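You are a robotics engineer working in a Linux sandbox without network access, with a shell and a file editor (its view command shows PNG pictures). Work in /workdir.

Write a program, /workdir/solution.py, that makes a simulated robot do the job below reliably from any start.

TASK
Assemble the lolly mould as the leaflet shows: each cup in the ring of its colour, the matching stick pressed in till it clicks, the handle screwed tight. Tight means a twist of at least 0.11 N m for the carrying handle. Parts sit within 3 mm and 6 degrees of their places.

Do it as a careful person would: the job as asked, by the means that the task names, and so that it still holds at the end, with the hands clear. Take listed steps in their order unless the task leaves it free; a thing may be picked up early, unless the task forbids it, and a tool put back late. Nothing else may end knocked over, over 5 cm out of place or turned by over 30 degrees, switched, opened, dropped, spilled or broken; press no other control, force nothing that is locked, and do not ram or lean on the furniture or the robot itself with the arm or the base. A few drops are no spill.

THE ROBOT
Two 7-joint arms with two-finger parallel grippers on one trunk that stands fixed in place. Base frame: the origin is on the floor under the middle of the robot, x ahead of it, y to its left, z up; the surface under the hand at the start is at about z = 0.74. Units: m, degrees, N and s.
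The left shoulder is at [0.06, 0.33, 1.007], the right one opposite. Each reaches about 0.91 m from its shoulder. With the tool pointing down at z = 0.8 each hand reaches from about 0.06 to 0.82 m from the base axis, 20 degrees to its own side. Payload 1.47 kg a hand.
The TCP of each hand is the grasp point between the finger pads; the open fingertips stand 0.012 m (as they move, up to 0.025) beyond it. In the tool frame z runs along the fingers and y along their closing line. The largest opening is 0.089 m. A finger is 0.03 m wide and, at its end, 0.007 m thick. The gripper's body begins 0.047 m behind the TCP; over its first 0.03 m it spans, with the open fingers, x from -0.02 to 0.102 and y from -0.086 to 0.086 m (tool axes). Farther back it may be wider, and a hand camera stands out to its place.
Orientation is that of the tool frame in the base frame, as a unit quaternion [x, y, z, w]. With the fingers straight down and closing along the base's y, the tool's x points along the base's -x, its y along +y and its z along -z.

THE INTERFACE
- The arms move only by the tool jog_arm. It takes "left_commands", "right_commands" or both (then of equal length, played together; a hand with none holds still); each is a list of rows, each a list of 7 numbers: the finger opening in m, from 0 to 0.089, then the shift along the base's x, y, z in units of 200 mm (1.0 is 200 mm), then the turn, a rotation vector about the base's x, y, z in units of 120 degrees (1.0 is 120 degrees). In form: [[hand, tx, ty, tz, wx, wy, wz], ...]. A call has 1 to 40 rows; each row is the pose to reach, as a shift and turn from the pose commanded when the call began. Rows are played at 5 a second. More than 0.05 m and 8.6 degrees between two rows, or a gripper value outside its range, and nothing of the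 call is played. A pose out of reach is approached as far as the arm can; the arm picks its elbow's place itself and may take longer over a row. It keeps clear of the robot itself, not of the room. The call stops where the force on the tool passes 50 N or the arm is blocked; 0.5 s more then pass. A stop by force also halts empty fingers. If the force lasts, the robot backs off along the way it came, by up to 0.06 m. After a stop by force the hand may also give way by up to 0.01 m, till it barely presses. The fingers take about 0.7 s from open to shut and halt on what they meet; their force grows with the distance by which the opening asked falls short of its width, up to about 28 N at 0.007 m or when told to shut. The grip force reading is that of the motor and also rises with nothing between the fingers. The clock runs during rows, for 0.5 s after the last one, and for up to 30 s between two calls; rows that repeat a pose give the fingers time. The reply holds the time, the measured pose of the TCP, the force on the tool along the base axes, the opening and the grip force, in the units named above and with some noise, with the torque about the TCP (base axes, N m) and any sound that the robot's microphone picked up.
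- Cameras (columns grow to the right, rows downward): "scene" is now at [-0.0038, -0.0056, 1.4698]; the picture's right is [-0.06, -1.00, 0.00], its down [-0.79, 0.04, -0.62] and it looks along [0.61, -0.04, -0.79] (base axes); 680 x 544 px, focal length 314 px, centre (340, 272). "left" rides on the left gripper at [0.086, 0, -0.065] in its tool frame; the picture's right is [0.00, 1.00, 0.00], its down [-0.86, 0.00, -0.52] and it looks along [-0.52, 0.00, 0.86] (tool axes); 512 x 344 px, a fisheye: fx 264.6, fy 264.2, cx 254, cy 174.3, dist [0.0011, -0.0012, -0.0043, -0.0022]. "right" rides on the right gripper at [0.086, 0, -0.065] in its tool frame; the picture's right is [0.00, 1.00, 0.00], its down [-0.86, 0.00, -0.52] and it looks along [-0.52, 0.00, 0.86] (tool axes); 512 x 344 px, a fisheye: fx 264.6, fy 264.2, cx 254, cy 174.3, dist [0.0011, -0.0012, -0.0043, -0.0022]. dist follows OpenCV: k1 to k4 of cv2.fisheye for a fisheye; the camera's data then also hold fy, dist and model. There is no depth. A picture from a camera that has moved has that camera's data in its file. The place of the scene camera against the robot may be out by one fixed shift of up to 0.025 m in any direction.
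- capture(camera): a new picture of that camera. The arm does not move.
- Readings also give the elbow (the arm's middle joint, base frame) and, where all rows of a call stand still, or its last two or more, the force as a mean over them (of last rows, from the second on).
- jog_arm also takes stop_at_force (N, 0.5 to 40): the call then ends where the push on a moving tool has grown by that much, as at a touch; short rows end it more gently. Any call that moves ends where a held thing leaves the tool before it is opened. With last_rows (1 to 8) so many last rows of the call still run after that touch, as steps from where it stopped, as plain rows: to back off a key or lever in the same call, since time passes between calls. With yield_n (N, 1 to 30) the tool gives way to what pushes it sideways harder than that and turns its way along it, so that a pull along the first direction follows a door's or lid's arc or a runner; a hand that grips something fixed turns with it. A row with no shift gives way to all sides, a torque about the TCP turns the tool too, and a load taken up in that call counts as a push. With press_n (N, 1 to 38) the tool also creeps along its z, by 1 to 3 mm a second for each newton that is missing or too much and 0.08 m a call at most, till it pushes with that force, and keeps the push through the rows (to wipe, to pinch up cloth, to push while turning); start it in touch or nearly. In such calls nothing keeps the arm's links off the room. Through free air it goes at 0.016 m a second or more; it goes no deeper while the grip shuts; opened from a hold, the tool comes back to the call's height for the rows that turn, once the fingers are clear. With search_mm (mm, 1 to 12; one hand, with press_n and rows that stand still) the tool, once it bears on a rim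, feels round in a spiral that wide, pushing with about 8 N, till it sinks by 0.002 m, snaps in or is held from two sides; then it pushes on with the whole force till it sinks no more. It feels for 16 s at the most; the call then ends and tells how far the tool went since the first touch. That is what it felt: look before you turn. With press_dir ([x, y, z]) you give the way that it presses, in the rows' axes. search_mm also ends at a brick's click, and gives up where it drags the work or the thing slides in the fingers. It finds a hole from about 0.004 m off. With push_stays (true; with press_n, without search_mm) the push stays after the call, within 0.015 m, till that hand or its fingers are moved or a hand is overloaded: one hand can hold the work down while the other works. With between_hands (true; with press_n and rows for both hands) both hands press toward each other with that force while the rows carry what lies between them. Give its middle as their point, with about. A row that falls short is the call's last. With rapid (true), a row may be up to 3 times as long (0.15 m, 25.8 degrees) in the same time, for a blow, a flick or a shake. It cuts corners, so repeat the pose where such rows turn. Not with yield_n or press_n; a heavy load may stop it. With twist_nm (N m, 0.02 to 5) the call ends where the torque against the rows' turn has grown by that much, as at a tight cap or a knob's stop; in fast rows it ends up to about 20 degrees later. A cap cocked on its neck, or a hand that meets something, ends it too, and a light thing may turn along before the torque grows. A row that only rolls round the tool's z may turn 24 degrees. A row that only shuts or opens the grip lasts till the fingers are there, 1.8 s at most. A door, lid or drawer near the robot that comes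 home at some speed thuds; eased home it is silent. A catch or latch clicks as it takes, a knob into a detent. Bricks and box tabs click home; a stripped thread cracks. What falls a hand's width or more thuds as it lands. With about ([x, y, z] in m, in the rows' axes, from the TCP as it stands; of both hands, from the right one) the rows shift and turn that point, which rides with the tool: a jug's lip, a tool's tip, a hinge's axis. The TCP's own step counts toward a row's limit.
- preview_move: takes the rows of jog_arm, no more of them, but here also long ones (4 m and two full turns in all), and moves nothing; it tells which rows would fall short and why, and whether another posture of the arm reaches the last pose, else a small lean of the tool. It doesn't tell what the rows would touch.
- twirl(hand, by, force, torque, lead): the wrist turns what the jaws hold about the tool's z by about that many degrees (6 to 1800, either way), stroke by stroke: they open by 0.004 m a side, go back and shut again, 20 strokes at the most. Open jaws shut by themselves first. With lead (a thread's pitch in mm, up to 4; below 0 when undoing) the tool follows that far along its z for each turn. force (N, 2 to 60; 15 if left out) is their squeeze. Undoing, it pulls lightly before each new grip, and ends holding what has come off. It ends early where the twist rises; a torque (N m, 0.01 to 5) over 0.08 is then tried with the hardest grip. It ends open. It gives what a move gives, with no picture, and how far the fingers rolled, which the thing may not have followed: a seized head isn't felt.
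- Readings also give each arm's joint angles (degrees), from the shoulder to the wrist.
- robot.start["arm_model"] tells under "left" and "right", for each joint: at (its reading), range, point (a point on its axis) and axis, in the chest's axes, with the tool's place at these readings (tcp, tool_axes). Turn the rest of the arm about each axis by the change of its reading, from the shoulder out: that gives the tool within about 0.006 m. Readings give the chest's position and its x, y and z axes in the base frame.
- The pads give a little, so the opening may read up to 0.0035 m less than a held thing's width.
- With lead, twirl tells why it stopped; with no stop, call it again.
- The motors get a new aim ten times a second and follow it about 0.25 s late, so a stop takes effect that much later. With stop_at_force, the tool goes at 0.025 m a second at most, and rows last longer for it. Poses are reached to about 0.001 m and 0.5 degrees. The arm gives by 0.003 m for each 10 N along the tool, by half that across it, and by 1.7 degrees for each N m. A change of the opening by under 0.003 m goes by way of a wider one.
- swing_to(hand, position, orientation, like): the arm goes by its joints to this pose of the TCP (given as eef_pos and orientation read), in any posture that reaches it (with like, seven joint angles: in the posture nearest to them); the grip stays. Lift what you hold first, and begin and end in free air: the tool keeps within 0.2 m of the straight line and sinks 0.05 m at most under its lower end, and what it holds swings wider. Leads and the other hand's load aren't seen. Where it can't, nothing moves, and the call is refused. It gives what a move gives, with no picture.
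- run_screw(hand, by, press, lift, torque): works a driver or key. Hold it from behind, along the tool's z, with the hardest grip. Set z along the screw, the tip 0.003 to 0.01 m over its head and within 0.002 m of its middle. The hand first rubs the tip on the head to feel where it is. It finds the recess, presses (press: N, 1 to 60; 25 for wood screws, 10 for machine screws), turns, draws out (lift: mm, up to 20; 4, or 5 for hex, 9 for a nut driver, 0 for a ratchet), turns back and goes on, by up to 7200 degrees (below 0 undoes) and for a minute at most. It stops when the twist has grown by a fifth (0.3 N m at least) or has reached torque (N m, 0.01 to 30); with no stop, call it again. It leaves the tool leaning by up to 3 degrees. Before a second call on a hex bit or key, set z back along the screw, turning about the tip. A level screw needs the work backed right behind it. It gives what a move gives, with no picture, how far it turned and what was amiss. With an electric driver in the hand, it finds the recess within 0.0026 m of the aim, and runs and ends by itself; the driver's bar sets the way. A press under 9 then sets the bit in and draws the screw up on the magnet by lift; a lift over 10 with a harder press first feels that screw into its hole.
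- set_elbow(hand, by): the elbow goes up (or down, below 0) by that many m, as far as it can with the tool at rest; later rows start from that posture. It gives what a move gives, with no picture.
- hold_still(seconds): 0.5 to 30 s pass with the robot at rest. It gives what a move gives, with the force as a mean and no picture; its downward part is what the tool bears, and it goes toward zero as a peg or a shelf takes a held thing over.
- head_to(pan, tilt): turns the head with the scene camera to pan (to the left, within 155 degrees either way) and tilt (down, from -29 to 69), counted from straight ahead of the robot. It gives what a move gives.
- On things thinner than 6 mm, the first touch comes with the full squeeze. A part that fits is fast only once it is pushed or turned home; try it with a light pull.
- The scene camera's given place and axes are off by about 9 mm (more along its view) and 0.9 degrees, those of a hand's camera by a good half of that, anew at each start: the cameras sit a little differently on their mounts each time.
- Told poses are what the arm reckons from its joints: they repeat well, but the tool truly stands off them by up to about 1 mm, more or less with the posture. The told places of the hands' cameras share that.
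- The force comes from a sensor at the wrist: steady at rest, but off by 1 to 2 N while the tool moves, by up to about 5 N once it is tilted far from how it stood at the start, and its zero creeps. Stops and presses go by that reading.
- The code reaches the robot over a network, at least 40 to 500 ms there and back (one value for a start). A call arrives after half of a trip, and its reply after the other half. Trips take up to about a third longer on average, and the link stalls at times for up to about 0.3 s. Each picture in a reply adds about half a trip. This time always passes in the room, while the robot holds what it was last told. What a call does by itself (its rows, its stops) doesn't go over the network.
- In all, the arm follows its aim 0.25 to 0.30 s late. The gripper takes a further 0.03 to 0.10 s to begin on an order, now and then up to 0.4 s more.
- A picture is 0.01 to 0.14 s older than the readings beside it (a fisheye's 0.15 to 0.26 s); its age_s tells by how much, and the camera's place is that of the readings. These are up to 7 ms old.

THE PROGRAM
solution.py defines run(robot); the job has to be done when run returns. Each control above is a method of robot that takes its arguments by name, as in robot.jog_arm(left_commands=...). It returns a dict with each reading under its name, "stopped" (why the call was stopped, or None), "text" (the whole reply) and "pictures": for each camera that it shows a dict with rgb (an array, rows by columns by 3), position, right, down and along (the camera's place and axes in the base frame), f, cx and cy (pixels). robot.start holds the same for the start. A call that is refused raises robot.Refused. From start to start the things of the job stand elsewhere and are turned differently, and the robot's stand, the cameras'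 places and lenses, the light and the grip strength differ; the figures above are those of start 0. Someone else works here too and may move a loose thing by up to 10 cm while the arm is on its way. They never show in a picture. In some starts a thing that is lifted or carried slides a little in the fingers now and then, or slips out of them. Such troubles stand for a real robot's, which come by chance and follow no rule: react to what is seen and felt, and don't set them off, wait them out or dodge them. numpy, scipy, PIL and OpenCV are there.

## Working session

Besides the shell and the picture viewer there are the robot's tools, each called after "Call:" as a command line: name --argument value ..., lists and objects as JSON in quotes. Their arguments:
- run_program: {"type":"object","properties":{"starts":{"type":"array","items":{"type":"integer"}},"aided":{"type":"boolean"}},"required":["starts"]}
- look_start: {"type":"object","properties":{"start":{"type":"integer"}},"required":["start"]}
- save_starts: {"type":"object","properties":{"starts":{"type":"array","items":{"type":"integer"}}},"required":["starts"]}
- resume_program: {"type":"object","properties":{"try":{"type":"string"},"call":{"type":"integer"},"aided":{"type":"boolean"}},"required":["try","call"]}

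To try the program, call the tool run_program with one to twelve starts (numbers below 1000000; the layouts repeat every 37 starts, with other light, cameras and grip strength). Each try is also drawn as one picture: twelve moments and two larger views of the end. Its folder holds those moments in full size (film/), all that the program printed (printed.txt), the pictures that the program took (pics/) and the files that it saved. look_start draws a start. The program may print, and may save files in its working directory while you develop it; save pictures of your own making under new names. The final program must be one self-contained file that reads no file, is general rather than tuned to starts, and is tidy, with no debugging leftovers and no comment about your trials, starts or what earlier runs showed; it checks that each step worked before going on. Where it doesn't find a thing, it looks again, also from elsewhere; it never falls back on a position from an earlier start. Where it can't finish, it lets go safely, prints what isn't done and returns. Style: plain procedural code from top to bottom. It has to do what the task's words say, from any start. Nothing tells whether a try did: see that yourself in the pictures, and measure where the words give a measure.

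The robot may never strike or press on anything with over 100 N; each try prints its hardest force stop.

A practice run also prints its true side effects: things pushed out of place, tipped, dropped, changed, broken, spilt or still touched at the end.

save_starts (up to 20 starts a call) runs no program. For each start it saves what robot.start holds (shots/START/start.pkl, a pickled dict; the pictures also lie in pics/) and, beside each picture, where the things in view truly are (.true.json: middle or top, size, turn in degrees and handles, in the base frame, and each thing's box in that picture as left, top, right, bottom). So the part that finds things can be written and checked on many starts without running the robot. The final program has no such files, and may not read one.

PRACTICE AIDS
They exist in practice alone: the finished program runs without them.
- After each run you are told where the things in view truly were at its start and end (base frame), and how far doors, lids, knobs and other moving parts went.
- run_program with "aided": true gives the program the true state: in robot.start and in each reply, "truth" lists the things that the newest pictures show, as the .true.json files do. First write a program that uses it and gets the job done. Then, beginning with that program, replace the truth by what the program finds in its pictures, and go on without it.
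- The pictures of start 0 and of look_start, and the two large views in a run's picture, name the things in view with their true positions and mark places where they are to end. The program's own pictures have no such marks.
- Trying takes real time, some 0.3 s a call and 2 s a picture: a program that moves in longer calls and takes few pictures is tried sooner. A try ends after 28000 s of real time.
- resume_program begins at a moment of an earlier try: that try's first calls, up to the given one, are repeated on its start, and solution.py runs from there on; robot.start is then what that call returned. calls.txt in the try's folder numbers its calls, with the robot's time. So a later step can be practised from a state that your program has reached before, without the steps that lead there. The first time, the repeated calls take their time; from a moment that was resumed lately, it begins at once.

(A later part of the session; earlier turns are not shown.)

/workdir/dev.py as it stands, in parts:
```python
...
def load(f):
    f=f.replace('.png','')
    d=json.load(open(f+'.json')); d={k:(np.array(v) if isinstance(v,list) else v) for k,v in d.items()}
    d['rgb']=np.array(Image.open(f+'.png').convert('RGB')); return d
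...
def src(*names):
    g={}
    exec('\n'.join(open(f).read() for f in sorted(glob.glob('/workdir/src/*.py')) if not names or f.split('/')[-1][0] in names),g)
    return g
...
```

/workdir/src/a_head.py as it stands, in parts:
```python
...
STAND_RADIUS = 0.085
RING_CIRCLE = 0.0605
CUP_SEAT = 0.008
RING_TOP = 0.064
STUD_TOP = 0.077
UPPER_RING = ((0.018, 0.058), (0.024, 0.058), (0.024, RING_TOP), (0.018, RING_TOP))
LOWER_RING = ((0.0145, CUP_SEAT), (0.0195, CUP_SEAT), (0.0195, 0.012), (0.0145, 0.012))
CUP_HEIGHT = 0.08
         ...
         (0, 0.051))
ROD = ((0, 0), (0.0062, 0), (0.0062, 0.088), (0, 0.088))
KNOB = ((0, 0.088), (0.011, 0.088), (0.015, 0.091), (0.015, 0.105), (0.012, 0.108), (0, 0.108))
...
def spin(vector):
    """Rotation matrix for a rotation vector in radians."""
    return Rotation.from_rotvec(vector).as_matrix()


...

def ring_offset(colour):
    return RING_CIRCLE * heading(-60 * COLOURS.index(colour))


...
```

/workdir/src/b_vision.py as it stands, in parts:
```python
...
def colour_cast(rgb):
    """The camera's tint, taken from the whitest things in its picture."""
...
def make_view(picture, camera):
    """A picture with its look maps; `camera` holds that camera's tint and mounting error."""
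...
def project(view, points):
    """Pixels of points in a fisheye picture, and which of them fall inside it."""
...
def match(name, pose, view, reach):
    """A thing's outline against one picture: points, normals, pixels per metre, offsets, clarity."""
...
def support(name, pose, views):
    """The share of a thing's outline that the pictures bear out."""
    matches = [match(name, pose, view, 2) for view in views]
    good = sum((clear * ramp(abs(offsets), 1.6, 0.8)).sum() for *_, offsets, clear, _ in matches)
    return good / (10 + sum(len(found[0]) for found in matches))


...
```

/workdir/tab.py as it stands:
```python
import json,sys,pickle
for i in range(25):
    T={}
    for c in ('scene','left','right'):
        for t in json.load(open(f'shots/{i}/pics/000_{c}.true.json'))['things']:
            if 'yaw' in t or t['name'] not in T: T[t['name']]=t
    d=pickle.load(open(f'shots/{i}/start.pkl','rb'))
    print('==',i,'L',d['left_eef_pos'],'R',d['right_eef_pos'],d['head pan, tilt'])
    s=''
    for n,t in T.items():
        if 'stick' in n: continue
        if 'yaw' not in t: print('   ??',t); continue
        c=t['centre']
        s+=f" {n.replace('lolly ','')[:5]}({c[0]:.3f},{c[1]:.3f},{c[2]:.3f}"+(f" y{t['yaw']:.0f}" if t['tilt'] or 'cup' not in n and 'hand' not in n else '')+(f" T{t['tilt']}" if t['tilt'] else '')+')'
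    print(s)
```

```bash
cd /workdir; cat src/b_vision.py; cat dev.py; cat m3.py; cat xlib.py; nproc; free -g
```

```text
# ---------------------------------------------------------------- pictures

def colour_cast(rgb):
    """The camera's tint, taken from the whitest things in its picture."""
    pixels = rgb.reshape(-1, 3).astype(np.float32)
    weakest = pixels.min(axis=1)
    unclipped = pixels.max(axis=1) < 254
    chosen = unclipped & (weakest >= np.percentile(weakest[unclipped], 90))
    white = np.median(pixels[chosen], axis=0)
    return white / white.max()


def look_maps(rgb):
    """For each look, how much each pixel of a white-balanced picture has it, from 0 to 1."""
    hue, saturation, value = cv2.split(cv2.cvtColor(cv2.GaussianBlur(rgb, (0, 0), 0.6),
                                                    cv2.COLOR_RGB2HSV))
    maps = {}
    for colour, (middle, width, least) in PAINT.items():
        maps[colour] = (ramp(abs(wrap(hue - middle)), width + 3, width - 3)
                        * ramp(saturation, least - 0.1, least + 0.1)
                        * ramp(saturation * value, 0.05, 0.11))
    maps["black"] = ramp(value, 0.56, 0.40) * ramp(saturation * value, 0.13, 0.07)
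    maps["white"] = ramp(saturation, 0.22, 0.12) * ramp(value, 0.4, 0.55)
    return maps


def make_view(picture, camera):
    """A picture with its look maps; `camera` holds that camera's tint and mounting error."""
    rgb = picture["rgb"].astype(np.float32) / camera["cast"]
    rgb = (rgb / np.percentile(rgb.max(axis=2), 85)).astype(np.float32)
    told = np.column_stack([picture["right"], picture["down"], picture["along"]])
    return {"rgb": rgb, "maps": look_maps(rgb), "camera": camera,
            "told": (np.array(picture["position"], float), told),
            "focal": np.array([picture["f"], picture["fy"]]),
            "centre": np.array([picture["cx"], picture["cy"]]),
            "dist": np.array(picture["dist"], float)}


def eye(view):
    """The camera's pose, corrected for its mounting error."""
    error = view["camera"]["error"]
    return compose(view["told"], (error[:3], spin(error[3:])))


def project(view, points):
    """Pixels of points in a fisheye picture, and which of them fall inside it."""
    origin, axes = eye(view)
    local = (points - origin) @ axes
    side = np.hypot(local[..., 0], local[..., 1]) + 1e-9
    off_axis = np.arctan2(side, local[..., 2])
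    square = np.minimum(off_axis, 1.3) ** 2
    k1, k2, k3, k4 = view["dist"]
    bent = off_axis * (1 + square * (k1 + square * (k2 + square * (k3 + square * k4))))
    pixels = view["centre"] + view["focal"] * local[..., :2] * (bent / side)[..., None]
    rows, columns = view["rgb"].shape[:2]
    inside = ((off_axis < 1.04) & (pixels[..., 0] > 3) & (pixels[..., 0] < columns - 4)
              & (pixels[..., 1] > 3) & (pixels[..., 1] < rows - 4))
    return pixels, inside


def sample(image, pixels):
    """Interpolated values of an image at a two-dimensional array of pixels."""
    return cv2.remap(image, pixels.astype(np.float32), None, cv2.INTER_LINEAR,
                     borderMode=cv2.BORDER_REPLICATE)


# ---------------------------------------------------------------- fitting shapes to edges

def outline(profile, viewpoint, spacing):
    """Points on the silhouette of a turned shape and their outward normals, in its own frame."""
    corners = np.array(profile, float)
    sides = np.roll(corners, -1, axis=0) - corners
    facing = np.column_stack([sides[:, 1], -sides[:, 0]]) / np.hypot(*sides.T)[:, None]
    points, normals, tags = [], [], []
    for i, (radius, height) in enumerate(corners):
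        before, after = facing[i - 1], facing[i]
        if radius > 0 and before[0] * after[1] > before[1] * after[0]:
            turn = np.linspace(0, 2 * np.pi, int(2 * np.pi * radius / spacing) + 6, endpoint=False)
            outward = np.column_stack([np.cos(turn), np.sin(turn), 0 * turn])
            rim = radius * outward + height * UP
            first, second = (n[0] * outward + n[1] * UP for n in (before, after))
            seen = [((viewpoint - rim) * n).sum(axis=1)[:, None] for n in (first, second)]
            on_edge = (seen[0] * seen[1] < 0)[:, 0]
            points.append(rim[on_edge])
            normals.append((abs(seen[1]) * first + abs(seen[0]) * second)[on_edge])
            tags += [f"v{i}"] * on_edge.sum()
        if abs(after[0]) < 0.1 or radius + corners[(i + 1) % len(corners), 0] == 0:
            continue
        cosine = ((radius + sides[i, 0] / sides[i, 1] * (viewpoint[2] - height))
                  / (np.hypot(*viewpoint[:2]) + 1e-9))
        if abs(cosine) < 1:
            count = int(np.hypot(*sides[i]) / spacing) + 1
            line = corners[i] + sides[i] * ((np.arange(count) + 0.5) / count)[:, None]
            for sign in (-1, 1):
                outward = heading(bearing(viewpoint) + sign * np.degrees(np.arccos(cosine)))
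                points.append(line[:, :1] * outward + line[:, 1:] * UP)
                normals.append(np.tile(after[0] * outward + after[1] * UP, (count, 1)))
                tags += [f"s{i}"] * count
    normals = np.vstack(normals)
    return np.vstack(points), normals / np.linalg.norm(normals, axis=1)[:, None], tags


def edge_offsets(view, look, pixels, directions, reach):
    """How many pixels out the nearest edge of that look lies, and how clear it is (0 to 1)."""
    steps = np.arange(-reach - 3, reach + 3.01, 0.5)
    lines = pixels[:, None] + directions[:, None] * steps[:, None]
    slope = -ndimage.gaussian_filter1d(sample(view["rgb"], lines), 1.2, axis=1, order=1)
    middle = slice(6, -6)
    if look == "steel":
        change = np.linalg.norm(slope, axis=2)
        clear = ramp(change, 0.006, 0.03)[:, middle]
    else:
        have = sample(view["maps"][look], lines)
        clear = np.maximum(have[:, 2:-10], have[:, 4:-8]) - np.minimum(have[:, 8:-4], have[:, 10:-2])
        change = np.linalg.norm(slope, axis=2)
    peak = (change[:, middle] >= change[:, 5:-7]) & (change[:, middle] > change[:, 7:-5])
    merit = peak * clear * np.sqrt(change[:, middle]) / (1 + (steps[middle] / reach) ** 2)
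    best = merit.argmax(axis=1)
    row = np.arange(len(best))
    low, top, high = (change[row, best + 6 + k] for k in (-1, 0, 1))
    offsets = steps[best + 6] + 0.25 * (high - low) / np.maximum(2 * top - low - high, 1e-6)
    found = merit[row, best] > 0
    return np.where(found, offsets, 0), found * ramp(clear[row, best], 0.15, 0.6)


def match(name, pose, view, reach):
    """A thing's outline against one picture: points, normals, pixels per metre, offsets, clarity."""
    origin, axes = pose
    viewpoint = axes.T @ (eye(view)[0] - origin)
    spacing = 2.5 * np.linalg.norm(viewpoint - 0.05 * UP) / view["focal"][0]
    found = [(np.zeros((0, 3)), np.zeros((0, 3)), np.zeros(0), np.zeros(0), np.zeros(0), np.zeros(0))]
    for k, (look, offset, profile) in enumerate(pieces(name)):
        points, normals, tags = outline(profile, viewpoint - offset, spacing)
        tags = np.array([f"{k % 2}{t}" for t in tags])
        points, normals = origin + (points + offset) @ axes.T, normals @ axes.T
        pixels, inside = project(view, points)
        if "fingers" in view:
            inside &= sample(view["fingers"], pixels[None])[0] < 0.5
        if inside.any():
            points, normals, pixels = points[inside], normals[inside], pixels[inside]
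            shift = (project(view, points + 1e-4 * normals)[0] - pixels) / 1e-4
            scale = np.linalg.norm(shift, axis=1)
            found.append((points, normals, scale,
                          *edge_offsets(view, look, pixels, shift / scale[:, None], reach), tags[inside]))
    return [np.concatenate(column) for column in zip(*found)]


def support(name, pose, views):
    """The share of a thing's outline that the pictures bear out."""
    matches = [match(name, pose, view, 2) for view in views]
    good = sum((clear * ramp(abs(offsets), 1.6, 0.8)).sum() for *_, offsets, clear, _ in matches)
    return good / (10 + sum(len(found[0]) for found in matches))


def fit(name, pose, views, play, reaches=(8, 6, 4, 3, 2, 2), calibrate=False):
    """Move a thing's pose until its outline lies on the pictures' edges.

    `play` tells how far the given pose may be out: along the base's x, y, z (m) and about them
    (degrees). With `calibrate` the cameras' mounting errors are fitted as well.
    """
    cameras = list({id(v["camera"]): v["camera"] for v in views}.values()) if calibrate else []
    mounting = [0.004] * 3 + [0.008] * 3
    stiffness = np.r_[play[:3], np.radians(play[3:]), 0.03, mounting * len(cameras)] ** -2.0
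    pivot = along(pose, 0.04)
    first = relative((pivot, np.eye(3)), pose)
    state = np.concatenate([np.zeros(7)] + [camera["error"] for camera in cameras])
    for reach in reaches:
        rows, offsets, clear = [], [], []
        for view in views:
            points, normals, scale, offset, clarity, _ = match(name, pose, view, reach)
            row = np.zeros((len(points), len(state)))
            row[:, :3] = normals
            row[:, 3:6] = np.cross(points - pivot - state[:3], normals)
            origin, axes = eye(view)
            for k, camera in enumerate(cameras):
                if view["camera"] is camera:
                    row[:, 7 + 6 * k:10 + 6 * k] = -normals @ axes
                    row[:, 10 + 6 * k:13 + 6 * k] = -np.cross(points - origin, normals) @ axes
            row *= scale[:, None]
            row[:, 6] = 1  # blur makes all edges seem a little farther out or in
            rows.append(row)
            offsets.append(offset - state[6])
            clear.append(clarity)
        rows, offsets, clear = np.vstack(rows), np.concatenate(offsets), np.concatenate(clear)
        step = np.zeros(len(state))
        for tolerance in np.geomspace(reach, max(0.6, reach / 5), 4):
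            weights = clear / (1 + ((offsets - rows @ step) / tolerance) ** 2) ** 2
            weighted = rows.T * weights
            step = np.linalg.solve(weighted @ rows + np.diag(stiffness),
                                   weighted @ offsets - stiffness * state)
        state += step
        pose = compose((pivot + state[:3], spin(state[3:6])), first)
        for k, camera in enumerate(cameras):
            camera["error"] = state[7 + 6 * k:13 + 6 * k].copy()
    fit.state = state
    return pose


import numpy as np, json, cv2, pickle, glob
from PIL import Image
def load(f):
    f=f.replace('.png','')
    d=json.load(open(f+'.json')); d={k:(np.array(v) if isinstance(v,list) else v) for k,v in d.items()}
    d['rgb']=np.array(Image.open(f+'.png').convert('RGB')); return d
def truth(i):
    T={}
    for c in ('scene','left','right'):
        for t in json.load(open(f'shots/{i}/pics/000_{c}.true.json'))['things']: T[t['name']]=t
    return T
def src(*names):
    g={}
    exec('\n'.join(open(f).read() for f in sorted(glob.glob('/workdir/src/*.py')) if not names or f.split('/')[-1][0] in names),g)
    return g
def draw(g,view,things,scale=3,reach=2,box=None):
    im=cv2.resize(np.clip(view['rgb']*220,0,255).astype(np.uint8),None,fx=scale,fy=scale,interpolation=cv2.INTER_CUBIC)
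    for n,pose in things:
        m=g['match'](n,pose,view,reach)
        if not len(m[0]): continue
        uv=g['project'](view,m[0])[0]
        for (u,v),o,c in zip(uv,m[3],m[4]):
            cv2.circle(im,(int((u+.5)*scale*8),int((v+.5)*scale*8)),8,(0,255,255) if c>.3 and abs(o)<1 else (255,0,255),-1,cv2.LINE_AA,3)
    if box: im=im[box[1]*scale:box[3]*scale,box[0]*scale:box[2]*scale]
    return im
def tile(ims,cols,out):
    h=max(i.shape[0] for i in ims); w=max(i.shape[1] for i in ims)
    W=np.zeros((h*((len(ims)+cols-1)//cols),w*min(cols,len(ims)),3),np.uint8)
    for k,i in enumerate(ims): W[k//cols*h:k//cols*h+i.shape[0],k%cols*w:k%cols*w+i.shape[1]]=i
    Image.fromarray(W).save(out)
from dev import *
import time
globals().update(src('a','b')); g=globals()
np.set_printoptions(precision=4,suppress=True,linewidth=150)
cams={h:{'cast':colour_cast(load(f'runs/004_start0/pics/000_{h}')['rgb']),'error':np.zeros(6)} for h in HANDS}
def V(*fs): return [make_view(load(glob.glob('runs/'+f.replace('/','_start0/pics/')+'*.png')[0]),cams['left' if 'left' in glob.glob('runs/'+f.replace('/','_start0/pics/')+'*.png')[0] else 'right']) for f in fs]
def report(name,pose,views):
    M=[match(name,pose,v,2) for v in views]; M=[np.concatenate(c) for c in zip(*M)]
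    s=''
    for t in sorted(set(M[5])):
        k=(M[5]==t)&(M[4]>.5)
        if k.sum()>5: s+=f" {t}:{np.median(M[3][k]/M[2][k])*1000:+.2f}mm/{np.median(M[3][k]):+.2f}px({k.sum()}/{(M[5]==t).sum()})"
    print(name,'at',pose[0],'axis',pose[1][:,2],'sup',round(support(name,pose,views),2),'\n   ',s)
views=V('004/006','004/008','004/011','004/013','006/005','006/007','006/011','006/015','004/017','004/019','004/022','007/012','007/015','007/022','006/041')
pose=(np.array([.637,-.02,.748]),spin(np.radians(80)*UP))
t=time.time()
pose=fit('stand',pose,views,[.01,.01,.01,2,2,5],reaches=(12,10,8,6,4,3,2,2),calibrate=True); print(time.time()-t,fit.state)
report('stand',pose,views); print(bearing(pose[1][:,0]))
for v in views:
    p=fit('stand',pose,[v],[.01,.01,.0003,.1,.1,5],reaches=(3,2,2)); print('   ',(p[0]-pose[0])*1000,round(support('stand',p,[v]),2),fit.state[6].round(2))
tile([draw(g,views[k],[('stand',pose)],2) for k in (1,2,6,11)],2,'v/a.png')
I=np.eye(3)
for n,o,fs in (('blue cup',[.592,.134,.748],('004/006','004/011','006/005','006/007','004/019')),('orange cup',[.427,.001,.74],('004/013','004/019','004/022','006/007')),
   ('yellow stick',[.551,-.223,.81],('004/017','007/004','007/009','004/011')),('green stick',[.611,-.287,.81],('004/017','006/028','006/031','007/004')),('handle',[.459,-.133,.74],('004/013','004/019','004/022','007/004','006/015'))):
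    vs=V(*fs); p=fit(n,(np.array(o),I),vs,[.01,.01,.0002,.1,.1,.1]); report(n,p,vs)
    if 'green' in n: a=[draw(g,v,[(n,p)],4,box=(280,130,460,300)) for v in vs[1:3]]
    if n=='handle': tile(a+[draw(g,v,[(n,p)],4,box=(180,80,360,300)) for v in vs[1:3]],4,'v/b.png')
import numpy as np, json, pickle, time
from scipy.spatial.transform import Rotation as Rot
S={}
COL=['red','orange','yellow','green','blue','purple']
def ori(psi,phi=0):
    return Rot.from_euler('ZY',[psi,-phi],degrees=True)*Rot.from_quat([1,0,0,0])
def note(r,tag='',h=None):
    S.setdefault('r',{}).update(r)
    if 'truth' in r and r['truth']:
        t=r['truth']; t=t['things'] if isinstance(t,dict) else t
        for a in t: S['T'][a['name']]=a
    std=('clock','left_e','right_e','left_o','right_o','left_w','right_w','left_f','right_f','left_g','right_g','left_j','right_j','chest','head','left joints','right joints')
    extra=[l for l in r['text'].split('\n') if not l.startswith(std)]
    if h: print(f"{r['clock']:.1f} {tag} {h[0]} p={r[h+'_eef_pos']} F={r[h+'_wrist_force']} T={r[h+'_wrist_torque']} gap={r[h+'_finger_gap']} gf={r[h+'_gripper_force']} j={[round(a) for a in r[h+'_joint angles']]}",r['stopped'] or '',*extra)
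    return r
def init(robot):
    S['robot']=robot; S['T']={}; note(robot.start); S['gap']={h:0.089 for h in('left','right')}
    S['ang']={}
    for h in('left','right') if 'left_orientation' in robot.start else ():
        M=Rot.from_quat(robot.start[h+'_orientation']).as_matrix()
        psi=np.degrees(np.arctan2(M[0,1],-M[1,1]))
        if h=='left' and psi>150: psi-=360
        if h=='right' and psi<-150: psi+=360
        S['ang'][h]=np.array([psi,np.degrees(np.arctan2(M[2,0],-M[2,2]))])
def pose(h): return np.array(S['r'][h+'_eef_pos']),Rot.from_quat(S['r'][h+'_orientation'])
def go(h,p=None,psi=None,phi=None,gap=None,step=0.04,hold=0,tag='go',d=None,**kw):
    p0,R0=pose(h); a0=S['ang'][h]
    p=p0 if p is None else np.array(p,float)
    if d is not None: p=p+d
    a=np.array([a0[0] if psi is None else psi,a0[1] if phi is None else phi],float)
    if gap is not None: S['gap'][h]=gap
    n=int(max(np.linalg.norm(p-p0)/step,np.linalg.norm(a-a0)/7.5))+1
    P=[(p0+(p-p0)*k/n,ori(*(a0+(a-a0)*k/n))) for k in range(1,n+1)]; P+=P[-1:]*hold
    for i in range(0,len(P),20):
        p0,R0=pose(h)
        rows=[[S['gap'][h],*((q-p0)/0.2),*(np.degrees((R*R0.inv()).as_rotvec())/120)] for q,R in P[i:i+20]]
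        r=note(S['robot'].jog_arm(**{h+'_commands':rows},**kw),tag,h)
        if r['stopped']: break
    S['ang'][h]=a
    return r
def grip(h,g,n=2):
    S['gap'][h]=g
    return note(S['robot'].jog_arm(**{h+'_commands':[[g,0,0,0,0,0,0]]*n}),'grip',h)
def still(h,n=5,tag='still',**kw):
    return note(S['robot'].jog_arm(**{h+'_commands':[[S['gap'][h],0,0,0,0,0,0]]*n},**kw),tag,h)
def cap(c):
    r=note(S['robot'].capture(camera=c)); return r['pictures'][c]
def tr(n):
    t=S['T'][n]; print('   TRUTH',{k:v for k,v in t.items() if k not in('box','size')}); return t
def ring(c):
    t=S['T']['lolly stand']; a=np.radians(t['yaw']+180-60*COL.index(c))
    return np.array(t['centre'][:2])+0.0605*np.array([np.cos(a),np.sin(a)])
2
               total        used        free      shared  buff/cache   available
Mem:               3           0           3           0           0           3
Swap:              0           0           0
```

```bash
cd /workdir; python - <<'E'
import re
s=open('src/a_head.py').read()
s=s.replace("UPPER_RING = ((0.018, 0.058), (0.024, 0.058), (0.024, RING_TOP), (0.018, RING_TOP))","UPPER_RING = ((0.018, 0.057), (0.0235, 0.057), (0.0235, RING_TOP), (0.018, RING_TOP))")
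s=s.replace("RING_TOP = 0.064","RING_TOP = 0.063").replace("RING_CIRCLE = 0.0605","RING_CIRCLE = 0.060")
s=s.replace("LOWER_RING = ((0.0145, CUP_SEAT), (0.0195, CUP_SEAT), (0.0195, 0.012), (0.0145, 0.012))","LOWER_RING = ((0.0145, CUP_SEAT), (0.0203, CUP_SEAT), (0.0203, 0.013), (0.0145, 0.013))")
s=s.replace("(0.0062, 0), (0.0062, 0.088)","(0.007, 0), (0.007, 0.088)")
open('src/a_head.py','w').write(s)
E
python m3.py; python tab.py | head -20
```

```text
1.0815205574035645 [-0.0013 -0.0004  0.      0.0009  0.0028 -0.0016 -0.1539 -0.0028 -0.0031  0.0003  0.0006  0.0062 -0.003   0.0032  0.0048  0.0092 -0.0087  0.005
 -0.0081]
stand at [ 0.6355 -0.0204  0.748 ] axis [ 0.0028 -0.0009  1.    ] sup 0.63 
     0s1:-0.19mm/-0.24px(442/503) 0s3:+0.58mm/+0.79px(309/507) 0v0:-0.12mm/-0.14px(2011/2446) 0v1:-0.65mm/-0.77px(1767/2384) 0v2:-0.11mm/-0.14px(2758/3183) 0v3:+0.04mm/+0.05px(1394/1936) 1s1:+0.01mm/+0.01px(298/464) 1s3:-0.02mm/-0.02px(292/457) 1v0:-0.11mm/-0.13px(1354/2114) 1v1:+0.06mm/+0.07px(1560/2313) 1v2:-0.38mm/-0.42px(1904/2980) 1v3:-0.80mm/-0.88px(1000/1777)
79.91038178602382
    [ 0.3255 -0.1623 -0.1587] 0.74 -0.06
    [-0.1041 -0.0844 -0.784 ] 0.69 -0.07
    [-0.5481 -0.2414  0.2425] 0.56 -0.05
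    [-0.8142  0.1423 -0.1405] 0.65 -0.03
    [-0.4034  0.0278 -0.0108] 0.68 -0.03
    [ 0.2041 -0.2322  0.1502] 0.58 -0.03
    [ 0.2532 -0.0737  0.3594] 0.58 -0.02
    [-0.1436 -0.0777  0.0657] 0.69 -0.06
    [ 0.0609 -0.7484  0.2646] 0.72 -0.04
    [-0.4285  0.9523  0.2446] 0.47 -0.02
    [-0.1439 -0.0402 -0.1349] 0.38 -0.01
    [0.1942 0.0032 0.0331] 0.7 -0.03
    [-0.0094  0.2831 -0.201 ] 0.69 -0.03
    [-0.0429  0.4133 -0.2052] 0.69 -0.03
    [-0.0423 -0.0947  0.1768] 0.61 -0.03
blue cup at [0.5904 0.1336 0.7475] axis [ 0.0003 -0.0007  1.    ] sup 0.76 
     0s1:-0.33mm/-0.39px(336/366) 0v1:-0.49mm/-0.51px(42/91) 0v2:-0.54mm/-0.74px(159/159)
orange cup at [0.4249 0.     0.7395] axis [-0.0005  0.0011  1.    ] sup 0.76 
     0s1:-0.13mm/-0.19px(332/334) 0v1:-0.19mm/-0.25px(70/81) 0v2:-0.65mm/-1.10px(135/143)
yellow stick at [ 0.5505 -0.2238  0.8099] axis [-0.     -0.0003  1.    ] sup 0.38 
     0s5:-0.04mm/-0.06px(20/20) 0s7:-0.03mm/-0.04px(43/147) 0s8:+0.24mm/+0.43px(20/20) 0s9:+0.40mm/+0.52px(10/10) 0v10:+0.31mm/+0.41px(6/6) 0v3:+1.29mm/+1.51px(27/107) 0v5:-0.24mm/-0.41px(104/130) 0v6:-0.43mm/-0.58px(128/173) 0v8:+0.30mm/+0.50px(11/12) 0v9:-0.06mm/-0.13px(33/33)
green stick at [ 0.6102 -0.287   0.8098] axis [ 0.     -0.0007  1.    ] sup 0.45 
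     0s1:+1.09mm/+1.32px(8/254) 0s5:+0.09mm/+0.13px(24/24) 0s7:-0.21mm/-0.34px(86/170) 0s8:+0.07mm/+0.12px(24/24) 0s9:+0.08mm/+0.13px(18/18) 0v10:-0.19mm/-0.24px(15/15) 0v3:+0.15mm/+0.21px(76/122) 0v5:-0.12mm/-0.16px(135/154) 0v6:-0.28mm/-0.35px(132/191) 0v8:+0.05mm/+0.07px(13/13) 0v9:+0.06mm/+0.10px(32/33)
handle at [ 0.4578 -0.1332  0.7394] axis [-0.001   0.0014  1.    ] sup 0.65 
     0s1:+0.61mm/+0.88px(16/16) 0s2:-0.21mm/-0.34px(73/76) 0s3:-0.38mm/-0.54px(16/16) 0v1:+0.66mm/+0.98px(18/33) 0v2:-0.32mm/-0.49px(40/80) 0v3:-0.27mm/-0.50px(77/80) 0v4:-0.32mm/-0.47px(48/48) 1s1:-0.07mm/-0.10px(360/450) 1v1:-0.28mm/-0.34px(62/65)
== 0 L [0.3812, 0.0891, 1.065] R [0.4033, -0.2271, 1.0447] [-3.3, 52.0]
 stand(0.637,-0.020,0.787 y-100) red c(0.486,0.247,0.789) orang(0.427,0.001,0.780) yello(0.800,-0.044,0.788) green(0.773,0.293,0.789) blue (0.592,0.134,0.788) purpl(0.769,0.184,0.789) carry(0.459,-0.133,0.794) dryin(0.636,-0.255,0.779 y-90) white(0.641,-0.030,0.744 y-90)
== 1 L [0.4306, 0.1699, 1.0723] R [0.4466, -0.2197, 1.0811] [2.4, 49.5]
 stand(0.672,0.027,0.786 y-171) red c(0.473,0.088,0.755 y104 T87) orang(0.509,0.200,0.780) yello(0.728,0.197,0.788) green(0.813,0.273,0.788) blue (0.738,0.314,0.788) purpl(0.479,-0.010,0.756 y96 T87) carry(0.805,-0.218,0.802) dryin(0.679,-0.220,0.779 y-91) white(0.687,0.005,0.744 y-91)
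== 2 L [0.4296, 0.173, 1.0483] R [0.3302, -0.6261, 1.0505] [-5.5, 55.4]
   ?? {'name': 'tea towel', 'centre': [0.585, 0.447, 0.761], 'corners': [[0.464, 0.397, 0.745], [0.567, 0.32, 0.756], [0.721, 0.474, 0.759], [0.672, 0.531, 0.757]], 'top_z': 0.812, 'own_corners': [[0.703, 0.467, 0.741], [0.576, 0.521, 0.741], [0.517, 0.38, 0.741], [0.544, 0.336, 0.74]], 'lies_open': 0.22, 'box': [142, 215, 214, 284]}
 stand(0.499,-0.065,0.787 y164) red c(0.837,-0.061,0.780) orang(0.703,0.137,0.788) yello(0.777,0.120,0.788) green(0.683,0.018,0.788) blue (0.760,0.326,0.789) purpl(0.487,0.231,0.789) carry(0.568,-0.347,0.802) white(0.641,-0.030,0.744 y-90)
== 3 L [0.421, 0.1913, 1.079] R [0.3553, -0.6006, 1.069] [0.3, 42.8]
 stand(0.547,0.032,0.786 y-43) red c(0.767,-0.038,0.788) orang(0.531,0.282,0.788) yello(0.614,0.226,0.788) green(0.525,0.208,0.788) blue (0.791,0.021,0.788) purpl(0.733,0.105,0.788) carry(0.560,-0.311,0.802) white(0.641,0.041,0.744 y-90)
== 4 L [0.3859, 0.0699, 1.0761] R [0.4807, -0.3522, 0.9983] [-0.9, 47.9]
 stand(0.640,-0.090,0.787 y134) red c(0.650,0.120,0.788) orang(0.523,0.167,0.789) yello(0.806,0.038,0.788) green(0.575,0.226,0.789) blue (0.581,0.150,0.789) purpl(0.727,0.178,0.789) carry(0.807,-0.180,0.802) dryin(0.671,-0.315,0.779 y-91) white(0.678,-0.090,0.744 y-91)
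== 5 L [0.4373, 0.1506, 1.0566] R [0.3982, -0.2349, 1.0408] [-4.3, 50.6]
 stand(0.519,0.001,0.787 y157) red c(0.499,0.149,0.788) orang(0.595,0.164,0.789) yello(0.756,0.165,0.789) green(0.678,0.106,0.788) blue (0.485,0.229,0.789) purpl(0.720,-0.032,0.788) carry(0.455,-0.155,0.794) dryin(0.636,-0.255,0.779 y-90) white(0.641,-0.030,0.744 y-90)
== 6 L [0.4291, 0.1745, 1.0785] R [0.3589, -0.5966, 1.074] [7.6, 47.3]
 stand(0.646,-0.010,0.787 y-155) red c(0.824,0.335,0.789) orang(0.694,0.333,0.789) yello(0.832,0.171,0.788) green(0.673,0.272,0.789) blue (0.583,0.257,0.789) purpl(0.606,0.345,0.789) carry(0.550,-0.207,0.802)
== 7 L [0.3533, 0.169, 1.1039] R [0.3964, -0.2379, 1.0569] [5.4, 48.5]
 stand(0.722,-0.035,0.787 y-20) red c(0.494,0.123,0.780) orang(0.470,-0.046,0.780) yello(0.665,0.153,0.789) green(0.472,0.270,0.755 y-91 T87) blue (0.476,-0.108,0.756 y85 T87) purpl(0.762,0.244,0.789) carry(0.476,-0.263,0.752 y-115 T85) dryin(0.686,-0.255,0.779 y-90)
== 8 L [0.4279, 0.1763, 1.0806] R [0.3459, -0.6107, 1.0329] [-1.9, 53.4]
   ?? {'name': 'tea towel', 'centre': [0.585, 0.447, 0.761], 'corners': [[0.464, 0.397, 0.744], [0.566, 0.317, 0.754], [0.721, 0.474, 0.759], [0.672, 0.531, 0.757]], 'top_z': 0.812, 'own_corners': [[0.703, 0.467, 0.741], [0.576, 0.521, 0.741], [0.517, 0.379, 0.741], [0.544, 0.337, 0.74]], 'lies_open': 0.22, 'box': [178, 231, 239, 291]}
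 stand(0.626,-0.007,0.787 y10) red c(0.583,0.227,0.789) orang(0.383,0.295,0.756 y67 T87) yello(0.544,0.154,0.788) green(0.513,0.259,0.789) blue (0.437,0.101,0.788) purpl(0.640,0.290,0.789) carry(0.695,-0.179,0.802) white(0.596,-0.037,0.744 y-88)Exception ignored on flushing sys.stdout:
BrokenPipeError: [Errno 32] Broken pipe
```

View /workdir/v/a.png

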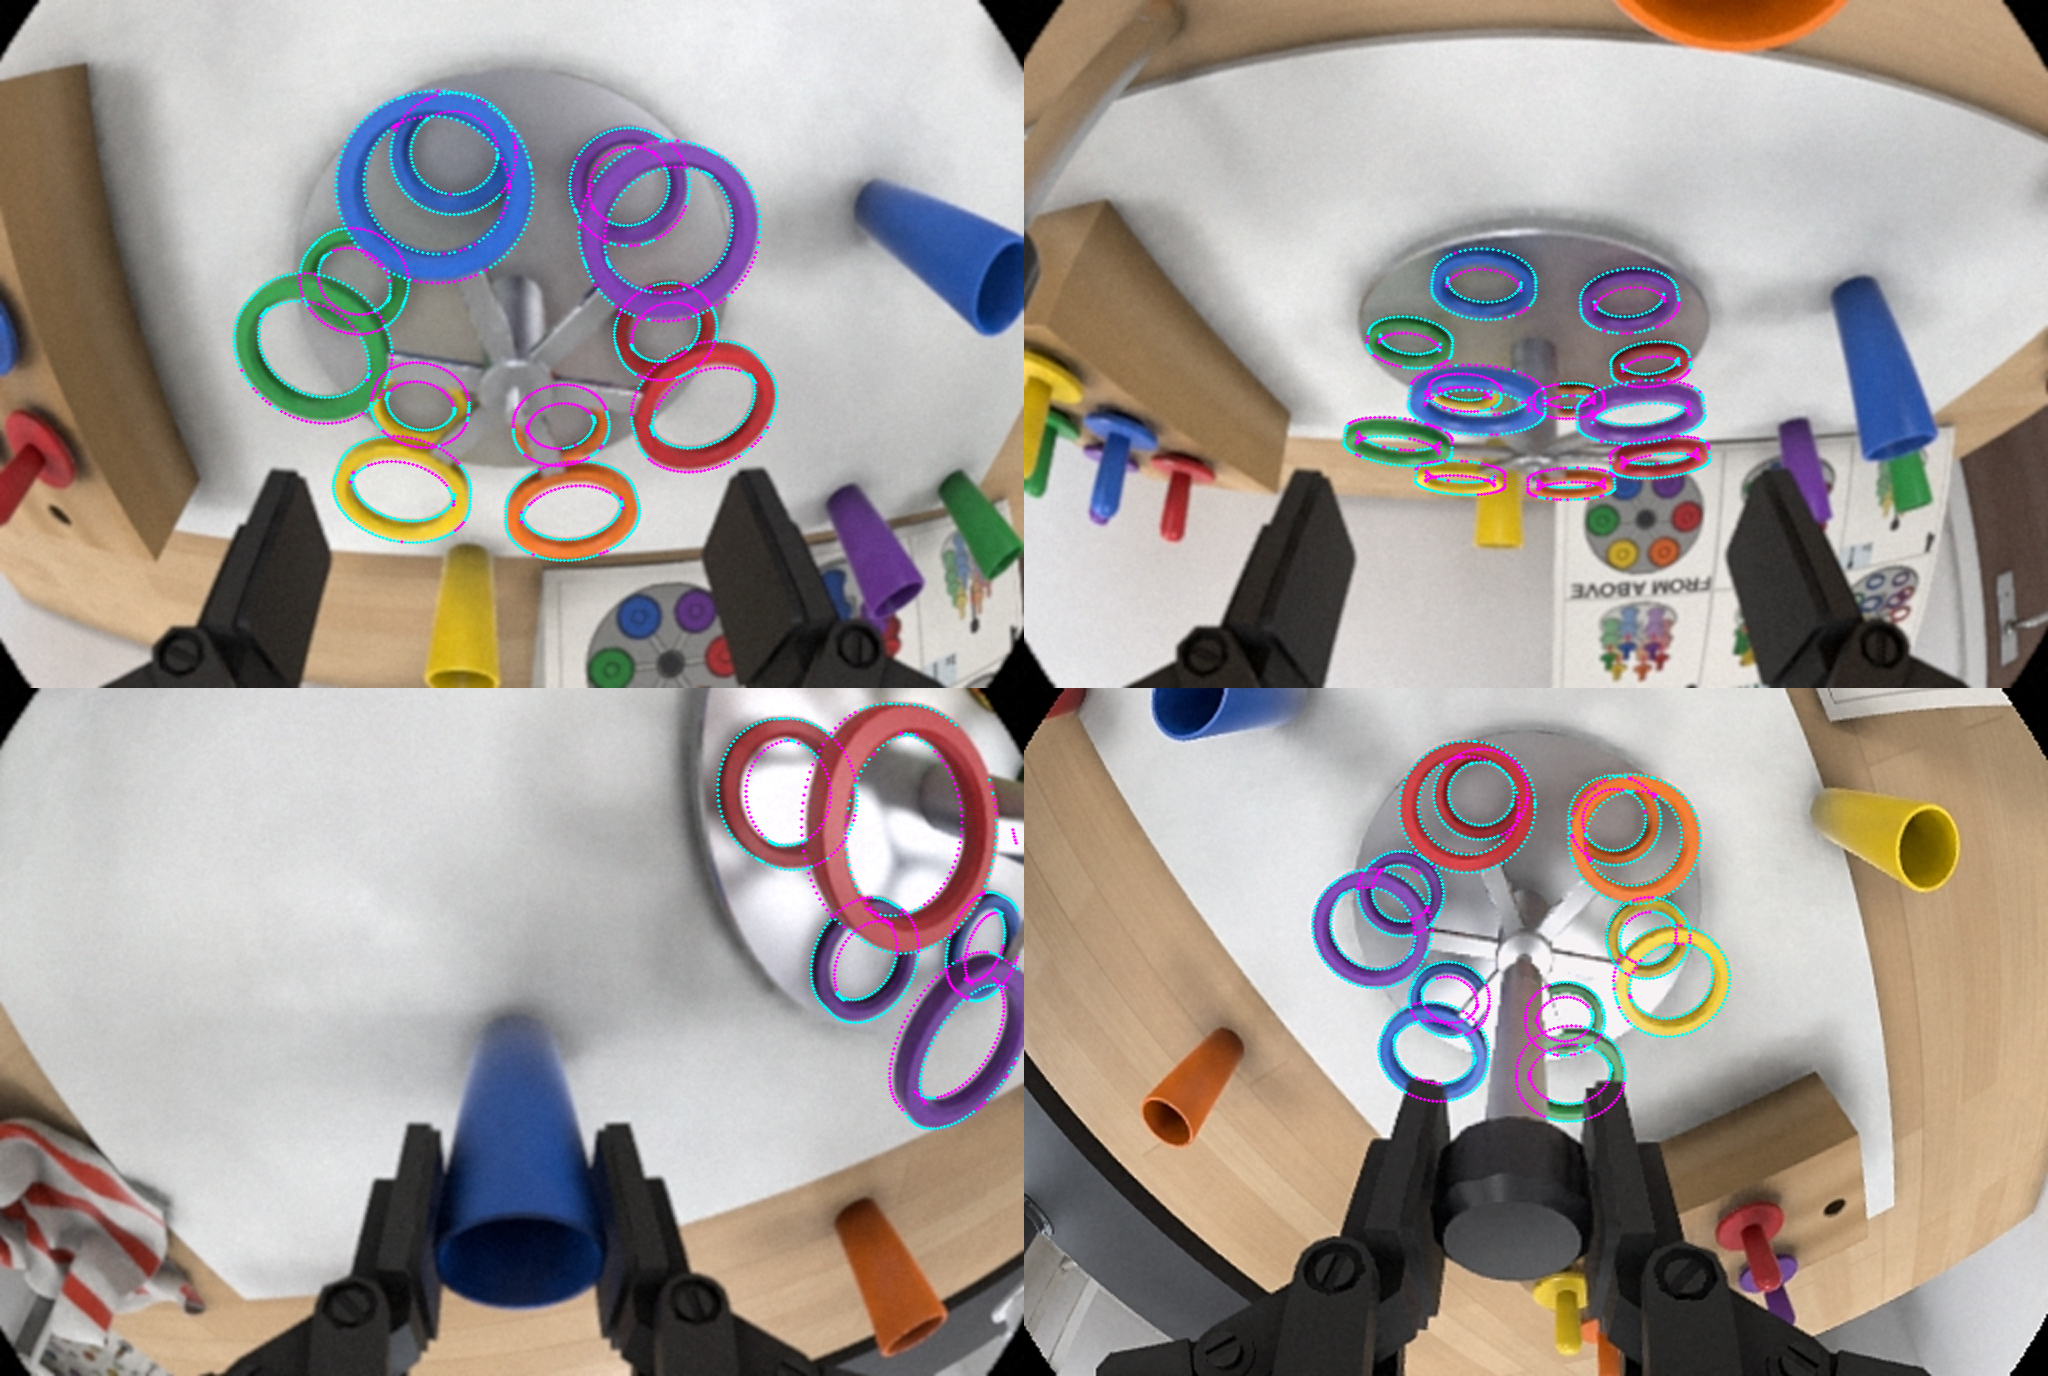

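```bash
cd /workdir; cat > m4.py <<'E'
from dev import *
import time
globals().update(G:=src('a','b')); g=globals()
np.set_printoptions(precision=4,suppress=True,linewidth=170)
cams={h:{'cast':colour_cast(load(f'runs/004_start0/pics/000_{h}')['rgb']),'error':np.zeros(6),'fs':0.} for h in HANDS}
def V(*fs): return [make_view(load(glob.glob('runs/'+f.replace('/','_start0/pics/')+'*.png')[0]),cams['left' if 'left' in glob.glob('runs/'+f.replace('/','_start0/pics/')+'*.png')[0] else 'right']) for f in fs]
views=V('004/006','004/008','004/011','004/013','006/005','006/007','006/011','006/015','004/017','004/019','004/022','007/012','007/015','007/022','006/041')
print([('L' if v['camera'] is cams['left'] else 'R') for v in views])
pose=(np.array([.637,-.02,.748]),spin(np.radians(80)*UP))
pose=fit('stand',pose,views,[.01,.01,.01,2,2,5],reaches=(12,10,8,6,4,3,2,2),calibrate=True)
D=np.array([.060,.018,.0235,.057,.063,.0145,.0203,.008,.013]); C=list(cams.values())
def setD():
    G['RING_CIRCLE']=D[0]
    G['UPPER_RING']=((D[1],D[3]),(D[2],D[3]),(D[2],D[4]),(D[1],D[4])); G['LOWER_RING']=((D[5],D[7]),(D[6],D[7]),(D[6],D[8]),(D[5],D[8]))
import sys
FS=float(sys.argv[1])
sw=0
for v in views: v['f0']=v['focal'].copy()
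for it in range(10):
    setD(); R=[];O=[];W=[]
    for v in views:
        pts,nr,sc,off,cl,tg=match('stand',pose,v,2)
        row=np.zeros((len(pts),7+14+9)); row[:,:3]=nr; row[:,3:6]=np.cross(pts-pose[0],nr)
        o,ax=eye(v); k=0 if v['camera'] is C[0] else 1
        row[:,7+7*k:10+7*k]=-nr@ax; row[:,10+7*k:13+7*k]=-np.cross(pts-o,nr)@ax
        L=(pts-pose[0])@pose[1]; N=nr@pose[1]
        cen=np.array([G['ring_offset'](c) for c in COLOURS]); ci=np.linalg.norm(L[:,None,:2]-cen[None,:,:2],axis=2).argmin(1)
        out=L-cen[ci]; out[:,2]=0; out/=np.linalg.norm(out,axis=1)[:,None]
        row[:,21]=(N*cen[ci]/D[0]).sum(1); dr=(N*out).sum(1); dz=N[:,2]
        for j,t in enumerate(tg):
            b=22+4*int(t[0]); i=int(t[2])
            if t[1]=='v': row[j,b+(0,1,1,0)[i]]=dr[j]; row[j,b+2+(0,0,1,1)[i]]=dz[j]
            else: row[j,b+(1 if i==1 else 0)]=dr[j]
        row*=sc[:,None]; row[:,6]=1
        px=project(v,pts)[0]; d=(project(v,pts+1e-4*nr)[0]-px)/1e-4/sc[:,None]; row[:,13+7*k]=((px-v['centre'])*d).sum(1)
        R.append(row);O.append(off-sw);W.append(cl)
    R=np.vstack(R);O=np.concatenate(O);W=np.concatenate(W)
    sig=np.array([.01]*3+[.05]*3+[.01]+([.004]*3+[.008]*3+[FS])*2+[.002]*7+[1e-6,.002])
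    st=np.r_[np.zeros(6),sw,C[0]['error'],C[0]['fs'],C[1]['error'],C[1]['fs'],np.zeros(9)]
    step=np.zeros(30)
    for _ in range(3):
        w=W/(1+((O-R@step)/.7)**2)**2; A=R.T*w
        step=np.linalg.solve(A@R+np.diag(sig**-2),A@O-st*sig**-2)
    pose=(pose[0]+step[:3],spin(step[3:6])@pose[1]); sw+=step[6]; D+=step[21:]
    for k in (0,1): C[k]['error']=C[k]['error']+step[7+7*k:13+7*k]; C[k]['fs']+=step[13+7*k]
    for v in views: v['focal']=v['f0']*(1+v['camera']['fs'])
print(D*1000,sw,pose[0],pose[1][:,2],[(c['error'],round(c['fs'],4)) for c in C],np.sqrt((w*O**2).sum()/w.sum()),support('stand',pose,views))
E
python m4.py 1e-6; python m4.py .01; grep -h -A12 -i "truly\|true places" runs/004_start0/*.txt | head -40; cat shots/0/pics/000_scene.true.json | head -c 1500
```

```text
['L', 'L', 'L', 'L', 'L', 'L', 'L', 'L', 'R', 'R', 'R', 'R', 'R', 'R', 'L']
[59.9622 17.6753 23.3495 58.2982 63.0458 14.803  20.4052  8.     11.6636] 0.003592849507356939 [ 0.6355 -0.0204  0.7479] [ 0.0021 -0.0011  1.    ] [(array([-0.0028, -0.0028,  0.0003,  0.0018,  0.0059, -0.0036]), np.float64(-0.0)), (array([ 0.0029,  0.0054,  0.0092, -0.0063,  0.0064, -0.0081]), np.float64(-0.0))] 0.3237522749574528 0.6738224400592068
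['L', 'L', 'L', 'L', 'L', 'L', 'L', 'L', 'R', 'R', 'R', 'R', 'R', 'R', 'L']
[59.9664 17.6631 23.3484 58.2816 63.0134 14.8049 20.4097  8.     11.6589] 0.0024273544097769702 [ 0.6355 -0.0204  0.7479] [ 0.0021 -0.0007  1.    ] [(array([-0.0027, -0.003 ,  0.0015,  0.0011,  0.0053, -0.0036]), np.float64(-0.0053)), (array([ 0.003 ,  0.0053,  0.0097, -0.0064,  0.0059, -0.0081]), np.float64(-0.0016))] 0.31840017224627626 0.6753650288111076
{"time_s": 0.0, "things": [{"name": "lolly stand", "centre": [0.637, -0.02, 0.787], "size": [0.17, 0.17, 0.077], "yaw": -100.0, "tilt": 0, "foot_top_z": [0.748, 0.825], "box": [300, 217, 356, 271]}, {"name": "red lolly cup", "centre": [0.486, 0.247, 0.789], "size": [0.036, 0.036, 0.08], "yaw": -132.0, "tilt": 0, "foot_top_z": [0.749, 0.829], "box": [220, 272, 240, 298]}, {"name": "orange lolly cup", "centre": [0.427, 0.001, 0.78], "size": [0.036, 0.036, 0.08], "yaw": -90.0, "tilt": 0, "foot_top_z": [0.74, 0.82], "box": [315, 288, 329, 314]}, {"name": "yellow lolly cup", "centre": [0.8, -0.044, 0.788], "size": [0.036, 0.036, 0.08], "yaw": 45.0, "tilt": 0, "foot_top_z": [0.748, 0.828], "box": [328, 192, 339, 216]}, {"name": "green lolly cup", "centre": [0.773, 0.293, 0.789], "size": [0.036, 0.036, 0.08], "yaw": 101.0, "tilt": 0, "foot_top_z": [0.749, 0.829]}, {"name": "blue lolly cup", "centre": [0.592, 0.134, 0.788], "size": [0.036, 0.036, 0.08], "yaw": -69.0, "tilt": 0, "foot_top_z": [0.748, 0.829], "box": [267, 241, 282, 266]}, {"name": "purple lolly cup", "centre": [0.769, 0.184, 0.789], "size": [0.036, 0.036, 0.08], "yaw": 110.0, "tilt": 0, "foot_top_z": [0.749, 0.829]}, {"name": "red lolly stick", "centre": [0.671, -0.223, 0.81], "size": [0.042, 0.042, 0.102], "yaw": -90.0, "tilt": 0, "foot_top_z": [0.759, 0.861], "box": [388, 212, 402, 229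]}, {"name": "orange lolly stick", "centre": [0.551, -0.287, 0.81], "size": [0.042, 0.042, 0.102], "yaw": -90.0, "tilt": 0, "foot_top_
```

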